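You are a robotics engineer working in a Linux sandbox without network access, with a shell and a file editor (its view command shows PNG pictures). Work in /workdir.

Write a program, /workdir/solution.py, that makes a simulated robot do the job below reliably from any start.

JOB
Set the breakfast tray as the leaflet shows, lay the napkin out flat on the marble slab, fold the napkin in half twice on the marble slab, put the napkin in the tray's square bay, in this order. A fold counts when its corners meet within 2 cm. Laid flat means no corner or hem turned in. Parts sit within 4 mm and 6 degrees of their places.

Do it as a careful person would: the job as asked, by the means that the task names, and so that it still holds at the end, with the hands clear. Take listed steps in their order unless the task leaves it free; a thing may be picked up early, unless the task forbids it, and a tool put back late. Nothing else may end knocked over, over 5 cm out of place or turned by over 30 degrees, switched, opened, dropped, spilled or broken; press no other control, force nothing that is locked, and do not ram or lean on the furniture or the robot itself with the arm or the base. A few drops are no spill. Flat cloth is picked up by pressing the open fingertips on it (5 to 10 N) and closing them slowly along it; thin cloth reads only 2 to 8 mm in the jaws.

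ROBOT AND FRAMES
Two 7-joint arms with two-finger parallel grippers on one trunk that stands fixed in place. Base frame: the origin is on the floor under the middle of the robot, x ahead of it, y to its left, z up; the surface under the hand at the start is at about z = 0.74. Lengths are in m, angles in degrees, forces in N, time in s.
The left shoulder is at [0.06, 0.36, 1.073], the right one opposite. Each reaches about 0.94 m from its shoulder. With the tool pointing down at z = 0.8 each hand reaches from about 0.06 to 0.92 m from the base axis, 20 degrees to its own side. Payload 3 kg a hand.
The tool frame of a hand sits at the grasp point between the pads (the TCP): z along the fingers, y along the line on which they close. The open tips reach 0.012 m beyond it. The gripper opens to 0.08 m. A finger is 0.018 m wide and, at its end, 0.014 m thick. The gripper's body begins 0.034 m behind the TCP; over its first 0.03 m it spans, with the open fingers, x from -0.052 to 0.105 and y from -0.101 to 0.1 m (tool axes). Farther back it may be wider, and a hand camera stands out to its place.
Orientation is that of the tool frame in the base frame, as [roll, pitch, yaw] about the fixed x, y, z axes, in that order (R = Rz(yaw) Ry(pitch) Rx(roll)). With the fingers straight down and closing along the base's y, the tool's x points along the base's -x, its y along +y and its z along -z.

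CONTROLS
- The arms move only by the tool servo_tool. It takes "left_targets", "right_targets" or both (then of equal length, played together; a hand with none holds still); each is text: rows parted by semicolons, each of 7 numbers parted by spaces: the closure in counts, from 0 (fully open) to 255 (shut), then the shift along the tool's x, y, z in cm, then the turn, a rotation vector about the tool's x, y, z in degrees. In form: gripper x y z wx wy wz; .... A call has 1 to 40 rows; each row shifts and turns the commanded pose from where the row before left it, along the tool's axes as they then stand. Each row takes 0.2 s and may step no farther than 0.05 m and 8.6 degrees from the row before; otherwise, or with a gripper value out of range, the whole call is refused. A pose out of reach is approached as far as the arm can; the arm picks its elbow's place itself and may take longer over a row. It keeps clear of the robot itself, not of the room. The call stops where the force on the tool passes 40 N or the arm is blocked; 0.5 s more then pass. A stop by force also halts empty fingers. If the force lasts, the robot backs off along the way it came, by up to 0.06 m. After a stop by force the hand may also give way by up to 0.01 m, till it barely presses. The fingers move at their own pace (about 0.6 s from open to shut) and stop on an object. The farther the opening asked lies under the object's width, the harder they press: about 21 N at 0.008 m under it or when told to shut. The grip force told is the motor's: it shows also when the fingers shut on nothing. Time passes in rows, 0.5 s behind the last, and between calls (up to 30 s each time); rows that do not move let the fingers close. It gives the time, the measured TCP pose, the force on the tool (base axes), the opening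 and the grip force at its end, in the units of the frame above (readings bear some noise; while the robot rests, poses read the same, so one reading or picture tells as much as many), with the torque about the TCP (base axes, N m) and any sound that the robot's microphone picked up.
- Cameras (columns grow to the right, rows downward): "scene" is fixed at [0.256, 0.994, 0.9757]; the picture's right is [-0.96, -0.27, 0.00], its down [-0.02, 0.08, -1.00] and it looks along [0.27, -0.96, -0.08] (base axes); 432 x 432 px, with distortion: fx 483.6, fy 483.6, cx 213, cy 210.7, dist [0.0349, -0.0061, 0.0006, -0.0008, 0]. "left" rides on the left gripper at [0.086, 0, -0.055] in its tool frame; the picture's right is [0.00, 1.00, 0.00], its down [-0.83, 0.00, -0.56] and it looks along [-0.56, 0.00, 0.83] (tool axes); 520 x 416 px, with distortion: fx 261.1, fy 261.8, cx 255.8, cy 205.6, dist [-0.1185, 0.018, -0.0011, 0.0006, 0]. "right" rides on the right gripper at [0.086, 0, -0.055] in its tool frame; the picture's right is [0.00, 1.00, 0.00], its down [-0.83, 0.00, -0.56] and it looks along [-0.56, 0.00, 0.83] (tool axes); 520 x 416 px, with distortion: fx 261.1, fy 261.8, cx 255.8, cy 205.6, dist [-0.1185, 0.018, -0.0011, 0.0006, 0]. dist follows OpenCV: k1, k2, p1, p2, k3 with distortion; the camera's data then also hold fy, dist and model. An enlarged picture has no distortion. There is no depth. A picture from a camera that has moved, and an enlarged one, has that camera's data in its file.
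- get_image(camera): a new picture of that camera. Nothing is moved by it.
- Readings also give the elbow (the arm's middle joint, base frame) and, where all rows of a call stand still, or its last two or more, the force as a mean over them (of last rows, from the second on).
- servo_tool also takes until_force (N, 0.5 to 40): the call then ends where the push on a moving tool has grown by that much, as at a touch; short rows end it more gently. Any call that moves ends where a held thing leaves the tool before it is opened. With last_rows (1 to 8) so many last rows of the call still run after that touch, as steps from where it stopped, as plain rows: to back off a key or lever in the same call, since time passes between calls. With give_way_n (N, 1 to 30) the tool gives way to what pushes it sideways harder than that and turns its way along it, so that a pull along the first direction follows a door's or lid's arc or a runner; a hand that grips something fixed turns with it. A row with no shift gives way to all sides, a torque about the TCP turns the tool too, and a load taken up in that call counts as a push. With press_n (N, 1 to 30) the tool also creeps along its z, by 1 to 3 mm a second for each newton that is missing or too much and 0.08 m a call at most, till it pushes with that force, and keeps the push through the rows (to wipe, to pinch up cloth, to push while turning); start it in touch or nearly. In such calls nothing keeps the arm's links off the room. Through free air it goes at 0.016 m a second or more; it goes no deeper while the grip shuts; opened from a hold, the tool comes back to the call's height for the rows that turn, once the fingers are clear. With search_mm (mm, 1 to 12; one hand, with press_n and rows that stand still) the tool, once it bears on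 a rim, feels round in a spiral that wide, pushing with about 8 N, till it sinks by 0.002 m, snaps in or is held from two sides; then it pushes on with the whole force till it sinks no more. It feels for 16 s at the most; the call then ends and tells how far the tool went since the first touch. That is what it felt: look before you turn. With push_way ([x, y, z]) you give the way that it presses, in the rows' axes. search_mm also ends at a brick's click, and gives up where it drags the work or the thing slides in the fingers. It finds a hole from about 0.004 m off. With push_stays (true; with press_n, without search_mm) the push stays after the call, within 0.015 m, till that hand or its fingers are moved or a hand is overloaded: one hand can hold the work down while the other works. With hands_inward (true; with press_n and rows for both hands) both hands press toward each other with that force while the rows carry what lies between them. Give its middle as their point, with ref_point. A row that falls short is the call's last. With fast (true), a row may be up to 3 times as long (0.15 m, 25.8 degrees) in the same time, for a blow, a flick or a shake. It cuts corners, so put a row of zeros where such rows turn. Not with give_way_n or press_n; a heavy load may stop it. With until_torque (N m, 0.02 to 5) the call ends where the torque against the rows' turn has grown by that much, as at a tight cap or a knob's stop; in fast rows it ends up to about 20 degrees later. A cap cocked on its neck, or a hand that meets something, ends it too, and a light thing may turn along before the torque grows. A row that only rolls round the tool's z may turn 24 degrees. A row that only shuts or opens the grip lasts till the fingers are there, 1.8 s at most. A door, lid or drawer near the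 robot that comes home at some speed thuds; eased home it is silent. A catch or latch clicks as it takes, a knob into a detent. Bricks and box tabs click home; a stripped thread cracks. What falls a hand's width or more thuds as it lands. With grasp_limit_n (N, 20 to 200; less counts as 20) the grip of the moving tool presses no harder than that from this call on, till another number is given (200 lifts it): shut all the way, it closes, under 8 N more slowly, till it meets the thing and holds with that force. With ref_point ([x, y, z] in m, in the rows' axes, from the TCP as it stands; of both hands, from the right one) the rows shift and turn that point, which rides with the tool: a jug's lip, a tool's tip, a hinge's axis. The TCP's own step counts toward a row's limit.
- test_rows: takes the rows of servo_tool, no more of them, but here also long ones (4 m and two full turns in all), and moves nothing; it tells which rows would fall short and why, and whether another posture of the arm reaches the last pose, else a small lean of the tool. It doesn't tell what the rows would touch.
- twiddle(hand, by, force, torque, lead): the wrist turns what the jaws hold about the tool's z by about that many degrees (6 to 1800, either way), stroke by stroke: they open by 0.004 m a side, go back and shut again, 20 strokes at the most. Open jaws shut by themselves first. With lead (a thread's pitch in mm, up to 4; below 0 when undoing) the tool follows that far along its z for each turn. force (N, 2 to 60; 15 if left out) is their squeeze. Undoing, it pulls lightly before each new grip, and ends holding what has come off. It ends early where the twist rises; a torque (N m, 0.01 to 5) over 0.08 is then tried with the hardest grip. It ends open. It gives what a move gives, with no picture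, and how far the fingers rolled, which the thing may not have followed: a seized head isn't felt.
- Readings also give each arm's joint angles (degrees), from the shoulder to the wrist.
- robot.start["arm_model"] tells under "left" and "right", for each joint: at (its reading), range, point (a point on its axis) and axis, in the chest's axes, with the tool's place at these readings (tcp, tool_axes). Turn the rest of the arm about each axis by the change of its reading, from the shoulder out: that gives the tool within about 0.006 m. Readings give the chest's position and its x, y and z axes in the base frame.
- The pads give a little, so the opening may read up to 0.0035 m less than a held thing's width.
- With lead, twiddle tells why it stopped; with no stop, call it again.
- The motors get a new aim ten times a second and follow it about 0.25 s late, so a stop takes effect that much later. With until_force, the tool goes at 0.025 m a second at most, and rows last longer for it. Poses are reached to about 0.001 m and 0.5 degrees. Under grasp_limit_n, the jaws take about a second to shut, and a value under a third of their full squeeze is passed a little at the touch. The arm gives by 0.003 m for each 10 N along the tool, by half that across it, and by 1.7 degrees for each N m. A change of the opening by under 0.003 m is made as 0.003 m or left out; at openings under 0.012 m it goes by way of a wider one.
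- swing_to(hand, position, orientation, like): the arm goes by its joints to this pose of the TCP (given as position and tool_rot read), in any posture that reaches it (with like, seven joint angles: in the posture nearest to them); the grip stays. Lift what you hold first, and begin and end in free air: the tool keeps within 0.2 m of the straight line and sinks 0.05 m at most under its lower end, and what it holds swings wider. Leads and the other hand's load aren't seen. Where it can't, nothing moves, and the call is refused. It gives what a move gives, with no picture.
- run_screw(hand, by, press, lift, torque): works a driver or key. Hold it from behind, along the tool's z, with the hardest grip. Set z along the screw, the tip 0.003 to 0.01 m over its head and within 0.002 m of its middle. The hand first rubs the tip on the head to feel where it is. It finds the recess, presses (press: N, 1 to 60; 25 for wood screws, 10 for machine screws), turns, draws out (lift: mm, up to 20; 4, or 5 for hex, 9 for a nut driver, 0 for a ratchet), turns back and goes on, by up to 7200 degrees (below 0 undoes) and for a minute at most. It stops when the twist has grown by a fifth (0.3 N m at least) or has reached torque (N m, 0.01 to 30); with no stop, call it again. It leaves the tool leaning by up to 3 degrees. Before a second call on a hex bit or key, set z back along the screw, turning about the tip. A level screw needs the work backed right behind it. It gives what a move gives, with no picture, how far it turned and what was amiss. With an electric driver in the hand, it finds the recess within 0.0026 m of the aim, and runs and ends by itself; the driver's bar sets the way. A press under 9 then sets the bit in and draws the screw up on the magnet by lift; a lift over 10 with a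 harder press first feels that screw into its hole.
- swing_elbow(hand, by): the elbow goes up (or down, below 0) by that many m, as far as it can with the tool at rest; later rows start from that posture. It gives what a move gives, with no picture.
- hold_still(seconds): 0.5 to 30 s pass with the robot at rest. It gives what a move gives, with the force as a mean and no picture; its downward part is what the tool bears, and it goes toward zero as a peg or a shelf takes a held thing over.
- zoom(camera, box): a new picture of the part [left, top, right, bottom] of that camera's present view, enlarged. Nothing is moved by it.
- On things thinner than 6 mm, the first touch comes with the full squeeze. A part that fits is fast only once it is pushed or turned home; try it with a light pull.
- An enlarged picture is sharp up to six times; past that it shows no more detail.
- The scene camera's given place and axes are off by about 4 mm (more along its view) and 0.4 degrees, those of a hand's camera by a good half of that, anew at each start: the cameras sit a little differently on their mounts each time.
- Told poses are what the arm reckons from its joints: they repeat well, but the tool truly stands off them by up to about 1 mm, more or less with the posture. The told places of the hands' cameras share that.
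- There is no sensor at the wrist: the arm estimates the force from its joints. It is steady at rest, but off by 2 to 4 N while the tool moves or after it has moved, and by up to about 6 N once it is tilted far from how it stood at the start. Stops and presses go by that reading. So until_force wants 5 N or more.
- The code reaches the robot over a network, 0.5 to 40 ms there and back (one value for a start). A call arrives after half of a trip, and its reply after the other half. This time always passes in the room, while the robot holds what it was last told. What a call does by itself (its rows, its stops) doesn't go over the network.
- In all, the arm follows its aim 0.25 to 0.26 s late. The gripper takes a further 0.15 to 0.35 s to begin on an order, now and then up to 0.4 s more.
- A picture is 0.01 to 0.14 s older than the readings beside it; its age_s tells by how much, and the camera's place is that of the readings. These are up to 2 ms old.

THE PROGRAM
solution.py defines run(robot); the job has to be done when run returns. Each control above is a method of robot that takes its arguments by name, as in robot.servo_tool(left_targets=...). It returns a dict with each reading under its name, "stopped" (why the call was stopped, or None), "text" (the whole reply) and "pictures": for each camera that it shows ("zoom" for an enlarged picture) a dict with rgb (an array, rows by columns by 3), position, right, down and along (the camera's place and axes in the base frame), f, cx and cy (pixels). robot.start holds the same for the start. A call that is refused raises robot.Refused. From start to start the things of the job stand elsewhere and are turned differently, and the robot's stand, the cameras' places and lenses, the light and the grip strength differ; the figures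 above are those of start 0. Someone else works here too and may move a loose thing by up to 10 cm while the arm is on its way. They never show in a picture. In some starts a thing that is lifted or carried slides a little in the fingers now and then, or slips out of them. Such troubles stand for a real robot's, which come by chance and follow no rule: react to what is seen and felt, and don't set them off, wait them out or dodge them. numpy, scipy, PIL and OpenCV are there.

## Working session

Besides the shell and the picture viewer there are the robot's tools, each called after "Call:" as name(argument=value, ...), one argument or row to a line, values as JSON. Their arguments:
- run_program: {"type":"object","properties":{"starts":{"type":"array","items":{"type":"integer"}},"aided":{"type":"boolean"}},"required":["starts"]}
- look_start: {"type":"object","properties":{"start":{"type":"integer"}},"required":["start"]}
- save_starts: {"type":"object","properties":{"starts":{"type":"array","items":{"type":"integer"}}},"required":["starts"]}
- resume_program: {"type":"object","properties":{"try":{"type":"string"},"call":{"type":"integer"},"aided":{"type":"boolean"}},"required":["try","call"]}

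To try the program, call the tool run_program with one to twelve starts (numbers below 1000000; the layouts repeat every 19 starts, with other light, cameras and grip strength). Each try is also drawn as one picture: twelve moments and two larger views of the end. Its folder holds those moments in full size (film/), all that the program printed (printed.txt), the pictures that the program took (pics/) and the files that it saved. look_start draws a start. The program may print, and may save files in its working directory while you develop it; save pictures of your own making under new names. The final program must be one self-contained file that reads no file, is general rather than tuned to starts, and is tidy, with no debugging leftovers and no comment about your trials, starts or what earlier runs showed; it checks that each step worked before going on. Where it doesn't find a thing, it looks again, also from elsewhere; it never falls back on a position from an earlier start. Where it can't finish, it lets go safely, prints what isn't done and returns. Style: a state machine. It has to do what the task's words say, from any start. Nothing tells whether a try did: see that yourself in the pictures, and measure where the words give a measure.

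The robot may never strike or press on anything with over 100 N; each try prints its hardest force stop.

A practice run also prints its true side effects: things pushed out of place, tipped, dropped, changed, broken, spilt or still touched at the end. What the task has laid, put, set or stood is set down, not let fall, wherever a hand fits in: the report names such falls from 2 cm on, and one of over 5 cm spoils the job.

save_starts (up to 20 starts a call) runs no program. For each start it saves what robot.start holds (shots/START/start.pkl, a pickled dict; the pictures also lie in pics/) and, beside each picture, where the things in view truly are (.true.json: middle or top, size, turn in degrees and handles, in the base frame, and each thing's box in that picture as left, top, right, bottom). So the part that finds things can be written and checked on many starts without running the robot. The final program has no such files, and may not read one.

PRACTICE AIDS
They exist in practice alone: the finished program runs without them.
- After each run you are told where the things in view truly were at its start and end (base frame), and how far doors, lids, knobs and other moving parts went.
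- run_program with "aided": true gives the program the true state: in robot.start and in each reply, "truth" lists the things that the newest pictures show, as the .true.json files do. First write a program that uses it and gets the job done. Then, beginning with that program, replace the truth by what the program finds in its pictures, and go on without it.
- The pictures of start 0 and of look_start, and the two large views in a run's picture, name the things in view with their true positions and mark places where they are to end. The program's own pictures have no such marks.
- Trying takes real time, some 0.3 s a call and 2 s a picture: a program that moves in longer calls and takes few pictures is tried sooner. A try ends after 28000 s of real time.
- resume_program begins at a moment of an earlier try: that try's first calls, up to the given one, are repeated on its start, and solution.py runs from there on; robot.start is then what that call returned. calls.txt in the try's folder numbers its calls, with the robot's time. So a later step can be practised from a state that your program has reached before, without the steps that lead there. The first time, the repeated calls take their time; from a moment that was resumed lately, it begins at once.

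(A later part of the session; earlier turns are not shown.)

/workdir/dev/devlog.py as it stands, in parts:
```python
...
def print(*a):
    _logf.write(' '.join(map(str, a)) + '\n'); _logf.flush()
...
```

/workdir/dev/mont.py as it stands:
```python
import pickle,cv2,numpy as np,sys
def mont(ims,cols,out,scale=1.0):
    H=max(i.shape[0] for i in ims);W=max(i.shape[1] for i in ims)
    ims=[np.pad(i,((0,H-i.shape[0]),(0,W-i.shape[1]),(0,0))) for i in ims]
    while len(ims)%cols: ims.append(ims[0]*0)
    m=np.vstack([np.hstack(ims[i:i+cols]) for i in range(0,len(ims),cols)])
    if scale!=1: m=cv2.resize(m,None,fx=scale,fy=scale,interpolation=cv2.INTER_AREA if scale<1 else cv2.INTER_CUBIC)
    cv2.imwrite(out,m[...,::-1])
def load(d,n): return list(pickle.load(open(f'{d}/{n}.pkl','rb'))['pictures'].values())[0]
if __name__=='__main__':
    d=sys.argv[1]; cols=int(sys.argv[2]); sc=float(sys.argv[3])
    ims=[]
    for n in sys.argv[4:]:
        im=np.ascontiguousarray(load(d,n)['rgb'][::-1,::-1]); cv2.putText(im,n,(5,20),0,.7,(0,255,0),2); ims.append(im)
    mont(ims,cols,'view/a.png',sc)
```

```bash
cd /workdir && cat src/20_calib.py src/25_outlines.py src/30_parts.py dev/devlog.py dev/x_fold1.py dev/x_fold2.py dev/x_two.py dev/see.py
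```

```text
# ---------------------------------------------------------------- camera calibration

def redness(tones):
    """High on the napkin's red and pink checks, about zero on marble, wood and paper."""
    return tones[..., 0] - tones[..., 1]


def marble_tint(views, grid):
    """The colour cast of a camera, from its views of the slab."""
    tones = np.concatenate([t[seen] for t, seen in (view.tones_at(lift(grid, TABLE)) for view in views)])
    return views[0].white + np.median(tones[redness(tones) < np.median(redness(tones)) + 0.01, :2], 0)


def vein_matches(views, grid):
    """Pairs of pixels, in two views each, that show the same piece of the marble's veins."""
    half, slack = 20, 9
    plans = []
    for view in views:
        tones, seen = view.tones_at(lift(grid, TABLE))
        grey = tones[..., 2]
        tint = ndimage.gaussian_filter(norm(tones[..., :2] - np.median(tones[seen, :2], 0)), 3)
        usable = ndimage.binary_erosion(seen & (tint < 0.06), iterations=4)
        plans.append((ndimage.gaussian_filter(grey, 1.0) - ndimage.gaussian_filter(grey, 4), usable))
    matches = []
    for a, b in ((a, b) for a in range(len(views)) for b in range(a)):
        both = ndimage.minimum_filter(plans[a][1] & plans[b][1], 2 * half + 9, mode="constant")
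        both[:half + slack] = both[-half - slack:] = both[:, :half + slack] = both[:, -half - slack:] = False
        spots = np.argwhere(both[::16, ::16]) * 16
        found = []
        for i, j in spots:
            r = half + slack
            score = cv2.matchTemplate(plans[b][0][i - r:i + r + 1, j - r:j + r + 1],
                                      plans[a][0][i - half:i + half + 1, j - half:j + half + 1], cv2.TM_CCOEFF_NORMED)
            u, v = np.unravel_index(score.argmax(), score.shape)
            if score[u, v] < 0.65 or not (0 < u < 2 * slack and 0 < v < 2 * slack):
                continue
            near = score[u - 1:u + 2, v - 1:v + 2]
            slope = np.array([near[2, 1] - near[0, 1], near[1, 2] - near[1, 0]]) / 2
            twist = (near[2, 2] + near[0, 0] - near[0, 2] - near[2, 0]) / 4
            bend = -np.array([[near[2, 1] - 2 * near[1, 1] + near[0, 1], twist],
                              [twist, near[1, 2] - 2 * near[1, 1] + near[1, 0]]])
            if np.linalg.eigvalsh(bend)[0] > 0.015:
                shift = np.array([u, v]) - slack + np.linalg.solve(bend, slope)
                found.append((grid[i, j], grid[i, j] + shift * (grid[1, 0, 0] - grid[0, 0, 0])))
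        if found:
            here, there = np.array(found).transpose(1, 0, 2)
            matches.append((views[a], views[a].project(lift(here, TABLE)),
                            views[b], views[b].project(lift(there, TABLE))))
    return matches


def calibrate(views, grid):
    """The shift and turn of a camera on its mount that make its views of the slab agree, or None."""
    spread = np.array([0.003] * 3 + [np.radians(0.3)] * 3)
    to_tool = np.mean([v.tool[:3] + axes(v.tool) @ CAMERA_AT - v.told_position for v in views], 0)
    mount = np.zeros(6)

    def gaps(x):
        for view in views:
            view.correct(np.append(x * spread, to_tool))
        apart = [a.ground(here) - b.ground(there) for a, here, b, there in matches]
        return np.concatenate([np.concatenate(apart).ravel() / 0.0004, x * 2])

    for _ in range(2):
        matches = vein_matches(views, grid)
        if len(matches) < 3 or sum(len(m[1]) for m in matches) < 40:
            return None
        mount = optimize.least_squares(gaps, mount, loss="soft_l1").x
    return np.append(mount * spread, to_tool) if np.median(np.abs(gaps(mount))) < 1.5 else None
# ---------------------------------------------------------------- finding the slab, the tray and the leaflet

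SLAB = np.array([0.41, 0.45])
TRAY = np.array([0.356, 0.222])
DECK, TRAY_FLOOR = 0.7575, 0.747
BAY, BAY_SIDE = np.array([-0.067, 0.0]), 0.206
WELLS = {"egg cup": (0.1228, 0.0, 0.0225), "honey pot": (0.1388, 0.072, 0.0235), "beaker": (0.1388, -0.072, 0.0245),
         "salt shaker": (0.0668, 0.07, 0.0165), "butter pot": (0.0628, 0.0, 0.0185),
         "pepper shaker": (0.0668, -0.07, 0.0165)}
LEAFLET_WIDTH, LEAFLET_DEPTH, LEAFLET_FACE = 0.42, 0.193, 0.3
LEAFLET_RISE = np.array([0.4695, 0.0, 0.883])
BROWNER, PALER, DARKER = (1.5, 3.0, 0.0), (-4.0, -4.0, 0.0), (0.0, 0.0, -3.5)


def line_edges(corners, change, gap, closed=False):
    """Rows of point, outward normal and inward change of tone, along corners that run anticlockwise."""
    corners = np.array(corners, float)
    rows = []
    for a, b in zip(corners, np.roll(corners, -1, 0) if closed else corners[1:]):
        n = max(2, int(norm(b - a) / gap))
        for share in (np.arange(n) + 0.5) / n:
            rows.append([*(a + share * (b - a)), 0, *unit(bearing(b - a) - 90), 0, *change])
    return np.reshape(rows, (-1, 3, 3))


def rectangle(middle, size):
    return np.add(middle, np.multiply([(-1, -1), (1, -1), (1, 1), (-1, 1)], size) / 2)


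def on_level(edges, z):
    return edges + [[0, 0, z], [0, 0, 0], [0, 0, 0]]


def slab_edges():
    far_right, far_left = rectangle((0, 0), SLAB)[1:3] * [0.6, 1]
    near_right, near_left = rectangle((0, 0), SLAB)[[0, 3]]
    return on_level(line_edges([far_left, near_left, near_right, far_right], PALER, 0.015), TABLE)


def tray_edges(gap, filled=()):
    edges = [line_edges(rectangle((0, 0), TRAY - [0.008, 0]), BROWNER, 3 * gap, closed=True),
             line_edges(rectangle(BAY, BAY_SIDE), DARKER, 2 * gap, closed=True)]
    edges[0] = edges[0][np.abs(edges[0][:, 0, 0]) < 0.16]
    for name, (x, y, r) in WELLS.items():
        if name not in filled:
            ring = unit(np.linspace(0, 360, int(2 * np.pi * r / gap), endpoint=False))
            edges.append(np.stack([lift([x, y] + r * ring, 0), lift(ring, 0), lift(0 * ring, DARKER[2])], 1))
    return on_level(np.concatenate(edges), DECK)


def leaflet_edges():
    """The card's sides and the two brown trays that are printed on it, from the middle of its foot."""
    half = LEAFLET_WIDTH / 2
    edges = np.concatenate([
        line_edges([(0.01, -half), (0.2, -half)], np.negative(DARKER), 0.012),
        line_edges([(0.2, half), (0.01, half)], np.negative(DARKER), 0.012),
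        line_edges(rectangle((0.0685, -0.125), (0.104, 0.064)), BROWNER, 0.012, closed=True),
        line_edges([(0.125, 0.0375), (0.0375, 0.0905), (0.016, 0.0095), (0.1065, -0.039)], BROWNER, 0.012)])
    edges[:, :2] = edges[:, :2, :1] * LEAFLET_RISE + edges[:, :2] * [0, 1, 0]
    return on_level(edges, TABLE)


def outline_score(views, edges, frames, reach):
    """How well the edges, at each of these planar frames, agree with the views, and whether enough of them show."""
    ahead, left = (lift(unit(frames[:, 2] + turn), 0) for turn in (0, 90))
    turned = edges[None, :, :2] @ np.stack([ahead, left, np.broadcast_to(UP, ahead.shape)], 1)[:, None]
    points, normals = turned[:, :, 0] + lift(frames, 0)[:, None], turned[:, :, 1]
    total = count = 0
    for view in views:
        (inner, seen), (outer, seen_too) = (view.tones_at(points + s * reach * normals) for s in (-1, 1))
        total += np.sum(np.tanh(np.sum((inner - outer) * edges[:, 2], -1)) * (seen & seen_too), 1)
        count += np.sum(seen & seen_too, 1)
    enough = min(0.4 * len(edges), 60)
    return total / np.maximum(count, enough), np.minimum(count / enough, 1)


def frames_around(frame, spans, steps):
    ranges = [np.arange(-round(span / step), round(span / step) + 1) * step for span, step in zip(spans, steps)]
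    return frame + np.stack(np.meshgrid(*ranges), -1).reshape(-1, 3)


def fit_outline(views, edges, frame, shift, turn, finest=0.001):
    """The planar frame, within that shift and turn of the given one, that suits the views best, and its score."""
    step = min(0.008, shift / 3)
    frames = frames_around(frame, (shift, shift, turn), (step, step, 400 * step))
    while True:
        reach = max(0.8 * step, 0.0007)
        scores = np.concatenate([outline_score(views, edges, frames[i:i + 2000], reach)[0]
                                 for i in range(0, len(frames), 2000)])
        frame = frames[scores.argmax()]
        if step <= finest:
            return frame, outline_score(views, edges, frame[None], 0.0015)[0][0]
        step /= 2.2
        steps = np.array([step, step, 400 * step])
        frames = frames_around(frame, 3 * steps, steps)
# ---------------------------------------------------------------- finding the round parts

class Shape:
    """A round part: its profile (radius, height), rims and ring of holes in mm, and its colour against the marble."""

    def __init__(self, profile, rims, tint, tint_spread, holes=0.0):
        self.profile, self.rims = np.array(profile) / 1000, np.reshape(rims, (-1, 2)) / 1000
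        self.radius, self.height = self.profile.max(0)
        self.holes = holes / 1000
        self.tint, self.tint_spread = np.array(tint), np.array(tint_spread)
        self.skin = np.concatenate([lift(r * unit(np.arange(0, 360, 5)), z) for r, z in self.profile])
        self.outlines = np.array([self._outline(slant) for slant in range(0, 181, 2)])

    def radius_at(self, height):
        return np.interp(height, self.profile[:, 1], self.profile[:, 0])

    def body(self, foot, axis):
        """The points of the part's skin as it stands at that foot, along that axis."""
        across = np.cross(axis, [0.6, 0.8, 0.3])
        across /= norm(across)
        return foot + self.skin[::3] @ np.array([across, np.cross(axis, across), axis])

    def _outline(self, slant):
        """Points and outward normals of the edges that show from this far off the part's axis."""
        s, c = np.sin(np.radians(slant)), np.cos(np.radians(slant))
        plane = np.array([[0, 1, 0], [-c, 0, s]])
        offsets = self.skin - [0, 0, self.height / 2]
        flat = offsets @ plane.T / (0.13 - offsets @ [s, 0, c])[:, None]
        first = cv2.convexHull(flat.astype(np.float32), returnPoints=False)[:, 0]
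        second = np.roll(first, -1)
        middle = (self.skin[first] + self.skin[second]) / 2
        on_skin = norm(middle[:, :2]) < self.radius_at(middle[:, 2]) + 0.001
        run = np.append(0, np.cumsum(norm(flat[second] - flat[first]) * on_skin + 1e-12))
        at = np.interp(np.linspace(0, run[-1], 48, endpoint=False) + run[-1] / 96, run, np.arange(len(run)))
        a, b, share = first[at.astype(int)], second[at.astype(int)], (at % 1)[:, None]
        points = [self.skin[a] + share * (self.skin[b] - self.skin[a])]
        normals = [unit(bearing(flat[b] - flat[a]) - 90) @ plane]
        for r, z in self.rims:
            outward = lift(unit(np.arange(0, 360, 20)), 0.0)
            points.append(r * outward + [0, 0, z])
            normals.append(outward)
        return np.concatenate(points), np.concatenate(normals)

    def edges(self, view, feet, axis):
        """The edge points and normals of the part at each of these places, as the view has them."""
        sight = view.position - feet - axis * self.height / 2
        rise = np.sum(sight * axis, -1, keepdims=True)
        toward = sight - rise * axis + 1e-9
        slant = np.degrees(np.arctan2(norm(toward), rise[:, 0]))
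        toward /= norm(toward)[:, None]
        frames = np.stack([toward, np.cross(axis, toward), np.broadcast_to(axis, toward.shape)], 1)
        table = self.outlines[np.round(slant / 2).astype(int)] @ frames[:, None]
        return table[:, 0] + feet[:, None], table[:, 1]

    def colour_match(self, view, points, normals, feet, axis):
        """How well the colours within the outline suit the part, from 0 to 1."""
        top = (feet + axis * self.height * 0.85)[:, None]
        inside, seen = view.tones_at(top + (points[:, :48:4] - top) * np.tile([0.3, 0.6, 0.85], 4)[:, None])
        around = view.tones_at(points[:, :48:4] + 0.006 * normals[:, :48:4])[0]
        tone = np.sum(inside * seen[..., None], 1) / np.maximum(seen.sum(1), 1)[:, None]
        tone[:, 2] -= np.median(around[..., 2], 1)
        return 1 / (1 + (norm((tone - self.tint) / self.tint_spread) / 2.2) ** 4)

    def score(self, views, feet, axis, reach, coloured=True):
        """How well the part at each of these places agrees with the views, from 0 to 1."""
        total, weight = np.zeros(len(feet)), np.zeros(len(feet))
        for view in views:
            points, normals = self.edges(view, feet, axis)
            contrast, seen = view.contrast(points, normals, reach, sharp=coloured)
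            if coloured:
                contrast, seen = contrast[:, :48], seen[:, :48]
            share = np.mean(contrast * seen, 1)
            total += share * self.colour_match(view, points, normals, feet, axis) if coloured else share
            weight += seen.mean(1)
        return total / np.maximum(weight, 0.7)

    def likely(self, views, feet, most=1200):
        """The places at which some view shows about the part's colour."""
        misfit = np.full(len(feet), np.inf)
        ring = lift(unit(np.arange(0, 360, 90)), 0.0)
        for view in views:
            top = (feet + UP * self.height * 0.85)[:, None]
            inside, seen = view.tones_at(top + ring * self.radius * 0.6)
            around = view.tones_at(top + ring * (self.radius + 0.012))[0]
            tone = inside.mean(1) - np.median(around, 1) * [0, 0, 1]
            off = norm((tone - self.tint) / self.tint_spread)
            misfit = np.minimum(misfit, np.where(seen.all(1), off, np.inf))
        return feet[np.argsort(misfit)[:most]]

    def refine(self, views, foot, axis=UP, steps=(0.001, 0.0004, 0.00015)):
        """The place near this one, on the same level, at which the edges fit best."""
        for step in steps:
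            feet = foot + lift(make_grid((-3, -3), (3, 3), 1).reshape(-1, 2) * step, 0.0)
            foot = feet[self.score(views, feet, axis, max(0.0007, 1.5 * step), coloured=False).argmax()]
        return foot

    def hole_match(self, view, feet):
        """How plainly the six dark holes show in the top of the upright part at each place, from 0 to 1."""
        rings = lift(self.holes * np.array([1, 0.4, 1.5])[:, None, None] * unit(np.arange(0, 360, 10)), self.height)
        shade = view.tones_at(feet[:, None, None] + rings)[0][..., 2].reshape(-1, 3, 6, 6)
        plain = np.concatenate([np.roll(shade[:, 0], 3, 2), shade[:, 1], shade[:, 2]], 1)
        depth = np.max(np.sort(plain, 1)[:, 1] - np.sort(shade[:, 0], 1)[:, -2], 1)
        return np.tanh(np.maximum(depth, 0) / 0.08)

    def find_close(self, view, foot):
        """Where a close view shows the upright part, within a centimetre of this place, and how well."""
        feet = foot + lift(make_grid((-0.01, -0.01), (0.01, 0.01), 0.0008).reshape(-1, 2), 0.0)
        if self.holes:
            scores = self.hole_match(view, feet)
            if scores.max() > 0.65:
                return feet[scores.argmax()], scores.max()
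        foot = self.refine([view], feet[self.score([view], feet, UP, 0.0015, coloured=False).argmax()])
        return foot, self.score([view], foot[None], UP, 0.0012, coloured=False)[0]

    def find(self, views, feet):
        """The best of these places for the upright part, and its score."""
        feet = self.likely(views, feet)
        foot = self.refine(views, feet[self.score(views, feet, UP, 0.003).argmax()])
        return foot, self.score(views, foot[None], UP, 0.002)[0]


CUP = [(19.8, 0), (20.5, 3), (20.7, 8), (12, 20), (19, 27), (24.3, 45), (23.5, 46)]
EGG = [(6, 0), (12, 3), (17, 9), (20.2, 16), (21.2, 23), (20.5, 32), (17.5, 41), (12, 49), (7.5, 52.5), (2, 54)]
POT = [(20, 0), (22.1, 2.5), (21.9, 35), (20.5, 41), (20.5, 51), (19.8, 52)]
SHAKER = [(13.7, 0), (15, 2), (14.8, 45), (13.9, 53.6), (9.9, 58)]
SHAPES = {
    "egg cup": Shape(CUP, [(20.4, 46)], (0.25, 1.1, -0.5), (0.07, 0.3, 0.5)),
    "egg": Shape(EGG, [], (0.25, 0.26, 0.0), (0.035, 0.04, 0.4)),
    "honey pot": Shape(POT, [], (0.19, 0.8, -0.2), (0.08, 0.16, 0.4)),
    "beaker": Shape([(22, 0), (22.7, 1.5), (27.1, 65.5), (26, 66)], [(23.6, 66)], (-0.42, -0.4, -1.1), (0.15, 0.12, 0.6)),
    "butter pot": Shape([(15, 0), (16.3, 2), (16.8, 28)], [(13.4, 28)], (0.04, 0.44, -0.2), (0.05, 0.1, 0.3)),
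    "salt shaker": Shape(SHAKER, [], (0.02, 0.02, 0.3), (0.04, 0.05, 0.3), holes=5.0),
    "pepper shaker": Shape(SHAKER, [], (0.03, 0.0, -0.65), (0.05, 0.06, 0.3)),
    "egg rest": Shape([(27, 0), (27, 18)], [(20, 18)], (0.21, 0.34, -0.45), (0.06, 0.08, 0.35)),
}

# ---- dev only
import pickle as _pk, time as _time
_logf = open('log.txt', 'a')
np.set_printoptions(precision=4, suppress=True, linewidth=200)
def print(*a):
    _logf.write(' '.join(map(str, a)) + '\n'); _logf.flush()
_N = [0]
def keep(name, view):
    _pk.dump(dict(pic=dict(rgb=view.rgb, f=view.focal[0], fy=view.focal[1], cx=view.middle[0], cy=view.middle[1], dist=view.dist, position=view.told_position,
        right=view.told_axes[:, 0], down=view.told_axes[:, 1], along=view.told_axes[:, 2]), tool=view.tool, opening=view.opening, cw=(view.correction, view.white)), open(name + '.pkl', 'wb'))
    return view
import itertools as _it
COUNT = _it.count(100)
_run = run
def run(robot):
    import traceback
    try:
        _run(robot)
    except Exception:
        print('CRASH', traceback.format_exc())
_SEQ = _it.count(0)
_SC = {}
def snap(robot, tag, picture=True):
    if 'p' not in _SC: _SC['p'] = robot.get_image(camera='scene')['pictures']['scene']
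    p = _SC['p']; c = _SC.get('S', np.array([.57, 0])); d = np.array([c[0] - .05, c[1] - .04, .8]) - p['position']
    w = d @ p['along']; x = p['cx'] + p['f'] * (d @ p['right']) / w; y = p['cy'] + p['f'] * (d @ p['down']) / w; r = p['f'] * .27 / w
    H, W = p['rgb'].shape[:2]
    r = robot.zoom(camera='scene', box=[int(max(x - r, 0)), int(max(y - .8 * r, 0)), int(min(x + r, W)), int(min(y + .8 * r, H))])
    cv2.imwrite(f's{next(_SEQ):02d}_{tag.split()[0]}.png', r['pictures']['zoom']['rgb'][..., ::-1])
    for t in r.get('truth', []):
        if t['name'] == 'napkin':
            print('NAP', tag, t['own_corners'], t['lies_open'], t['top_z']); return np.array(t['own_corners'])
    print('NAP', tag)
def note(view, corners=(), tag='c'):
    n = next(_SEQ); keep(f'v{n:02d}_{tag}', view); _pk.dump([tuple(c) for c in corners], open(f'c{n:02d}.pkl', 'wb'))
    print(f'  v{n:02d}', *['%d%d %.2f (%.3f %.3f %.0f)' % (*c.kind, c.score, *c.frame) for c in corners])
def run(robot):
    cell, n = harness(robot); a, room = cell.arms, cell.room
    C = by_place(n.corners(n.overview('right')))
    cell.park('right')
    diag = room.slab[0] < .6
    n.take_corner('left', C['NL'], (DIAGONAL if diag else SECOND_HEM,), -135 if diag else -90)
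    n.take_corner('right', C['NR'], (DIAGONAL if diag else FIRST_HEM,), 135 if diag else 90)
    fingers(n, 'left', 'held'); snap(robot, 'held')
    span = norm((a.aim['left'] - a.aim['right'])[:2]); print('span', span)
    low = {'left': C['FL'], 'right': C['FR']}
    x0 = (a.aim['left'][0] + a.aim['right'][0]) / 2 - room.slab[0]; far = np.mean([c.frame[0] for c in low.values()]) - room.slab[0]
    n.carry(n.paths(n.abreast(-.2, .08, span / 2, y=.03), n.abreast(-.17, .15, span / 2, y=.03)), step=.02, settle=2)
    snap(robot, 'up')
    for h in HANDS:
        v = a.look(h); f = low[h].frame.copy(); f[0] = room.slab[0] + .01; f[1] = room.slab[1] + .03 + .16 * SIDE[h]
        low[h] = fit_corner(v, low[h]._replace(frame=f), .04, 10); note(v, [low[h]], 'up')
    for k, (back, z) in enumerate(((.11, .13), (.06, .095), (.025, .06), (0.005, .035), (0, .018))):
        across = low['left'].frame[:2] - low['right'].frame[:2]; yaw = bearing(across) - 90; u = unit(yaw); w = unit(yaw + 90)
        mid = (low['left'].frame[:2] + low['right'].frame[:2]) / 2
        turn = 90 - (45 * min(1, (k + 1) / 3) if diag else 0)
        n.carry({h: [pose(mid - (back + .014) * u + SIDE[h] * w * span / 2, TABLE + z, yaw - SIDE[h] * turn)] for h in HANDS}, step=.015, settle=2)
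        snap(robot, 'k%d' % k)
        for h in HANDS:
            v = a.look(h); c = fit_corner(v, low[h], .018, 6)
            if h == 'left' and k in (1, 3): note(v, [c], 'k%d' % k)
            else: print('   ', h, c.frame, c.score)
            if c.score > .6: low[h] = c
    fingers(n, 'left', 'end')
    for h in HANDS: a.set_opening(h, .03)
    a.move_both({h: [a.aim[h]] for h in HANDS}, settle=3)
    fingers(n, 'left', 'open'); snap(robot, 'open')
    a.move_both({h: [shifted(a.aim[h], *(.035 * unit(yaw + SIDE[h] * (45 if diag else 0))))] for h in HANDS}, step=.008)
    a.move_both({h: [at_height(a.aim[h], HOVER)] for h in HANDS}, step=.02)
    cell.park('left'); n.corners(n.overview('right')); snap(robot, 'fold1')
def run(robot):
    cell, n = harness(robot); a, room = cell.arms, cell.room
    T = snap(robot, 'before')
    L, R = T[[0, 3], :2].mean(0), T[[1, 2], :2].mean(0); yaw = bearing(L - R) - 90; u = unit(yaw)
    slide(n, 'right', pose((L + R) / 2 - .078 * u, TOUCH, yaw - 45), pose(room.on_slab(-.025, .02), TOUCH, 45))
    note(n.overview('right'), (), 'turned'); T = snap(robot, 'turned'); cell.park('right')
    N, F = T[[0, 3], :2].mean(0), T[[1, 2], :2].mean(0); yaw = bearing(F - N); u, w = unit(yaw), unit(yaw + 90)
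    INS = .016
    P = {'left': pose(N + .008 * u - INS * w, TOUCH, yaw - 90), 'right': pose(N + .006 * u - .138 * w, TOUCH, yaw + 90)}
    LEAN = {h: np.append(np.zeros(4), pose((0, 0), 0, 0, 0, 12 * SIDE[h] * w)[4:]) for h in HANDS}
    for h in HANDS:
        a.set_opening(h, JAWS); print(cell.travel(h, at_height(P[h] + LEAN[h], HOVER))); note(a.look(h), (), 'hover')
    n.pinch({h: P[h] + LEAN[h] for h in HANDS})
    for h in HANDS: fingers(n, h, 'held')
    T = snap(robot, 'held')
    span = norm((a.aim['left'] - a.aim['right'])[:2]); c = (a.aim['left'][:2] + a.aim['right'][:2]) / 2
    def both(c, z, yaw): n.carry({h: [pose(c + SIDE[h] * unit(yaw + 90) * span / 2, TABLE + z, yaw - 90 * SIDE[h]) + LEAN[h]] for h in HANDS}, step=.015, settle=1)
    both(c - .02 * u, .08, yaw); both(c, .16, yaw); T = snap(robot, 'up')
    for k, (back, z) in enumerate(((.11, .135), (.06, .10), (.025, .065), (0.005, .04), (0, .022))):
        F = T[[1, 2], :2].mean(0)
        both(F - (back + .012) * u - (INS + span / 2) * w, z, yaw); T = snap(robot, 'k%d' % k)
        if k in (1, 3): note(a.look('left'), (), 'k%d' % k); note(a.look('right'), (), 'k%d' % k)
    fingers(n, 'left', 'end')
    for h in HANDS: a.set_opening(h, .03)
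    a.move_both({h: [a.aim[h]] for h in HANDS}, settle=3)
    fingers(n, 'left', 'open'); snap(robot, 'open')
    a.move_both({h: [shifted(a.aim[h], *(.035 * u))] for h in HANDS}, step=.008)
    a.move_both({h: [at_height(a.aim[h], HOVER)] for h in HANDS}, step=.02)
    note(a.look('left'), (), 'after')
    cell.park('left'); note(n.overview('right'), (), 'fold2'); print(gaps(snap(robot, 'fold2')))
def trial(n, hand, d, a_, b_, w, roll, F, slow):
    a, cell, robot = n.arms, n.cell, n.arms.robot
    T = snap(robot, 'pre'); i, j = ([0, 3], [1, 2]) if hand == 'left' else ([1, 2], [0, 3])
    c = T[i, :2].mean(0); u = T[j, :2].mean(0) - c; u /= norm(u); v = unit(bearing(u) - 90 * SIDE[hand])
    D = np.cos(np.radians(d)) * u + np.sin(np.radians(d)) * v
    yaw = wrap(bearing(D) + 90, 180)
    p = pose(c + a_ * u + b_ * v, TOUCH, yaw, 0, -roll * D)
    a.set_opening(hand, w); ok = cell.travel(hand, at_height(p, HOVER))
    if not ok: print('NOREACH'); return
    a.move(hand, at_height(p, TOUCH + .03), settle=2)
    a.move(hand, at_height(p, TOUCH - .008), step=.004, until_force=5)
    ws = [w, w, w] + (list(np.arange(w - slow, .0139, -slow)) if slow else [.014]) + [0, 0, 0]
    a.grip([hand], *ws, press_n=F); a.aim[hand] = a.measured(hand); z = a.aim[hand][2]; w0 = a.opening(hand)
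    a.move(hand, at_height(p, TOUCH + .03), step=.01, settle=1); fingers(n, hand, 'held')
    a.move(hand, at_height(p, TOUCH + .06), step=.01, settle=1)
    U = snap(robot, 'up')
    print('RES', hand, (d, a_, b_, w, roll, F, slow), 'off', np.round(1000 * np.array([(T[i[0], :2] - T[i[1], :2]) @ u, (T[i[0], :2] - T[i[1], :2]) @ v])), 'z0', T[i, 2], 'z %.4f w %.4f %.4f' % (z, w0, a.opening(hand)), 'UP', U[i, 2])
    a.move(hand, at_height(shifted(p, *(-.01 * D)), TOUCH + .008), step=.01, settle=1)
    a.set_opening(hand, .03); a.move(hand, a.aim[hand], settle=3)
    a.move(hand, shifted(a.aim[hand], *(-.04 * D)), step=.008); a.move(hand, at_height(a.aim[hand], HOVER), step=.02)
def run(robot):
    cell, n = harness(robot)
    for hand, V in zip(('right', 'left'), VARIANTS):
        cell.park(OTHER[hand])
        for k in range(2): trial(n, hand, *V)
import sys; sys.path.insert(0,'/workdir/dev')
from clib import *
import re
# usage: see.py cols scale run[:glob,glob] ...   (zoomed views are drawn as plans)
cols=int(sys.argv[1]); sc=float(sys.argv[2]); ims=[]
for a in sys.argv[3:]:
    d,_,g=a.partition(':'); 
    for d in sorted(glob.glob('/workdir/runs/'+d+('*' if d.endswith('_') else ''))):
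        fs=[f for gg in (g or '[sv][0-9][0-9]*_*').split(',') for f in glob.glob(f'{d}/{gg}')]
        for f in sorted(set(fs),key=lambda f:int(re.match(r'\d+',os.path.basename(f)[1:])[0])):
            n=os.path.basename(f)[:-4]
            if f.endswith('png'): im=cv2.imread(f)[...,::-1]
            else:
                v=V(d,n); cf=f'{d}/c{n[1:].split("_")[0]}.pkl'; cs=[Corner(*c) for c in pickle.load(open(cf,'rb'))] if os.path.exists(cf) else []
                im=v.rgb.copy()
                for k in cs:
                    p=np.round(v.project(lift(to_world(k.frame,[[.05,0],[0,0],[0,.05]]),CLOTH))).astype(np.int32)
                    cv2.polylines(im,[p],False,(0,255,0) if k.score>.7 else (0,128,255),1)
                im=up(im)
            im=cv2.resize(im,(int(520*sc),int(416*sc)),interpolation=cv2.INTER_AREA)
            ims.append(lab(im,d.split('start')[-1]+' '+n))
mont(ims,cols,'/workdir/view/a.png')
```

```bash
cd /workdir && grep -h "NAP\|taut" runs/019_start5/log.txt runs/020_start14/log.txt | tr -d '\n' | sed 's/NAP/\nNAP/g' | cut -c1-200 | head -20; echo; grep -A3 "NAP fold1" runs/026_start5/log.txt runs/027_start14/log.txt | cut -c1-150; python3 - <<'E'
import json,glob
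f=sorted(glob.glob('/workdir/shots/0/**/*.true.json',recursive=True))[0]
for t in json.load(open(f)) if isinstance(json.load(open(f)),list) else json.load(open(f)).get('things',[]):
    if t['name'] in('napkin','tray') : print(t)
E
```

```text
NAP heap [[0.654, -0.016, 0.741], [0.733, -0.039, 0.743], [0.705, -0.144, 0.742], [0.497, 0.008, 0.741]] 0.34 0.79
NAP taut 0.297 [[0.521, 0.098, 0.804], [0.574, -0.201, 0.798], [0.545, -0.212, 1.109], [0.544, 0.084, 1.106]] 0.07 1.112
NAP laid [[0.477, 0.129, 0.742], [0.474, -0.192, 0.741], [0.771, -0.188, 0.746], [0.776, 0.102, 0.745]] 0.93 0.754
NAP flat [[0.477, 0.131, 0.742], [0.48, -0.19, 0.741], [0.796, -0.192, 0.75], [0.788, 0.116, 0.747]] 0.96 0.754
NAP heap [[0.527, -0.013, 0.741], [0.595, -0.073, 0.741], [0.525, -0.192, 0.741], [0.347, 0.01, 0.741]] 0.38 0.786
NAP taut 0.294 [[0.434, 0.109, 0.807], [0.46, -0.201, 0.795], [0.445, -0.211, 1.11], [0.444, 0.078, 1.106]] 0.09 1.113
NAP laid [[0.375, 0.137, 0.741], [0.361, -0.184, 0.741], [0.672, -0.187, 0.747], [0.679, 0.097, 0.747]] 0.98 0.756
NAP flat [[0.379, 0.135, 0.741], [0.361, -0.184, 0.741], [0.682, -0.206, 0.744], [0.691, 0.105, 0.752]] 0.99 0.752

runs/026_start5/log.txt:NAP fold1 [[0.726, 0.122, 0.744], [0.716, -0.194, 0.756], [0.717, -0.194, 0.741], [0.707, 0.113, 0.743]] 0.51 0.756
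--
runs/027_start14/log.txt:NAP fold1 [[0.587, 0.102, 0.758], [0.609, -0.205, 0.754], [0.614, -0.217, 0.744], [0.598, 0.093, 0.75]] 0.51 0.758
{'name': 'napkin', 'centre': [0.409, -0.063, 0.755], 'corners': [[0.291, -0.11, 0.746], [0.437, -0.183, 0.741], [0.502, -0.023, 0.741], [0.303, 0.031, 0.743]], 'top_z': 0.791, 'own_corners': [[0.443, -0.031, 0.741], [0.498, -0.092, 0.759], [0.437, -0.183, 0.741], [0.303, 0.031, 0.743]], 'lies_open': 0.33, 'box': [-15, -8, -3, 60]}
```

```bash
cd /workdir && cat dev/clib.py dev/lib.py dev/ed.py dev/t_sheet.py; ls shots | tr '\n' ' '; ls shots/0 shots/0/pics; df -h /workdir | tail -1; du -sh runs
```

```text
import sys; sys.path.insert(0,'/workdir/dev')
from lib import *
def P(f,white=(.11,.12)):
    pic=json.load(open(f+'.json')); pic['rgb']=cv2.imread(f+'.png')[...,::-1]
    return View(pic,pose((0,0),3,0),.08,np.zeros(9),np.array(white))
def plan(v,c,half=.27,res=.0012,corners=(),pts=(),z=.742,txt=''):
    g=make_grid(np.array(c[:2])-half,np.array(c[:2])+half,res)[::-1,::-1]
    im=np.ascontiguousarray(v.sample(v.rgb,v.project(lift(g,z))))
    px=lambda p:(int(round((g[0,0,1]-p[1])/res)),int(round((g[0,0,0]-p[0])/res)))
    for k in corners:
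        a,b,d=to_world(k.frame,[[.05,0],[0,0],[0,.05]])
        col=(0,255,0) if k.score>.7 else (0,128,255)
        cv2.line(im,px(a),px(b),col,1);cv2.line(im,px(b),px(d),col,1); cv2.putText(im,'%d%d %.2f'%(*k.kind,k.score),px(b),0,.45,col,1)
    for p in pts: cv2.circle(im,px(p),3,(255,255,0),1)
    return lab(im,txt)
import sys,pickle,glob,os,json,time
import numpy as np, cv2
sys.path.insert(0,'/workdir/dev')
from mont import mont
np.set_printoptions(precision=4, suppress=True, linewidth=200)
def source(upto='9'):
    g={}
    src='\n\n'.join(open(f).read() for f in sorted(glob.glob('/workdir/src/*.py')) if os.path.basename(f)<upto+'~')
    open('/tmp/_all.py','w').write(src)
    exec(compile(src,'/tmp/_all.py','exec'),g)
    return g
G=source()
globals().update({k:v for k,v in G.items() if not k.startswith('__')})
def V(d,n,cw=None):
    if not d.startswith('/'): d='/workdir/runs/'+d
    x=pickle.load(open(f'{d}/{n}.pkl','rb'))
    if cw is None: cw=x.get('cw',(np.zeros(9),np.array([.11,.12])))
    return View(x['pic'],x['tool'],x['opening'],*cw)
NM={'blue coffee beaker':'beaker','small honey pot':'honey pot','yellow egg cup':'egg cup','boiled egg':'egg','salt shaker':'salt shaker','pepper shaker':'pepper shaker','green butter pot':'butter pot','wooden egg rest':'egg rest'}
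def up(im): return np.ascontiguousarray(im[::-1,::-1])
def lab(im,t):
    im=np.ascontiguousarray(im); cv2.putText(im,str(t),(5,20),0,.6,(0,255,0),2); return im
def sub(f,a,b,n=1):
    f='/workdir/src/'+f
    s=open(f).read(); assert a in s,(f,a); open(f,'w').write(s.replace(a,b,n))
def between(f,a,b,new):
    f='/workdir/src/'+f
    s=open(f).read(); i=s.index(a); j=s.index(b,i) if b else len(s); open(f,'w').write(s[:i]+new+s[j:])
import sys; sys.path.insert(0,'/workdir/dev')
from clib import *
ims=[]
for d,n in [('019_start5','v00_c'),('019_start5','v06_c'),('020_start14','v06_c'),('026_start5','v18_c'),('027_start14','v19_c'),('034_start5','v01_turned'),('035_start14','v01_turned'),('034_start5','v22_fold2')]:
    v=V(d,n); S=np.array([.645,-.06,0]) if 'start5' in d else np.array([.545,-.06,0])
    g=to_world(S,make_grid((-.228,-.26),(.18,.26),.0015)); t=time.time(); s=find_sheet(v,g,0); t1=time.time()
    cs=[fit_corner(v,sheet_corner(s,f,h),.008,6) for f in (0,1) for h in HANDS]
    print(d,n,s.frame,s.size,round(s.fill,3),*['%.2f (%.3f %.3f)'%(c.score,*c.frame[:2]) for c in cs],'%.2f %.2f'%(t1-t,time.time()-t1))
    ims.append(plan(v,s.frame,.2,.001,[c._replace(kind=(9,9)) for c in cs],to_world(s.frame,rectangle((0,0),s.size))))
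for d,n,f in [('026_start5','v10_k1',(.705,.115,180)),('027_start14','v11_k1',(.6,.1,180)),('034_start5','v11_k1',(.69,.02,175)),('034_start5','v12_k1',(.675,-.135,85)),('035_start14','v11_k1',(.59,.02,177)),('035_start14','v12_k1',(.58,-.135,87))]:
    v=V(d,n); c=fit_corner(v,Corner(np.array(f),None,0),.03,8); print(d,n,c.frame,c.score)
    ims.append(plan(v,f,.1,.0005,[c._replace(kind=(9,9))]))
mont([cv2.resize(i,(260,260),interpolation=cv2.INTER_AREA) for i in ims],7,'/workdir/view/a.png')
0 1 10 11 12 13 14 15 16 17 18 2 3 4 5 6 7 8 9 shots/0:
pics
start.pkl

shots/0/pics:
000_left.json
000_left.png
000_left.true.json
000_right.json
000_right.png
000_right.true.json
000_scene.json
000_scene.png
000_scene.true.json
/dev/vda        252G  3.4G   78G   5% /
2.0G	runs
```

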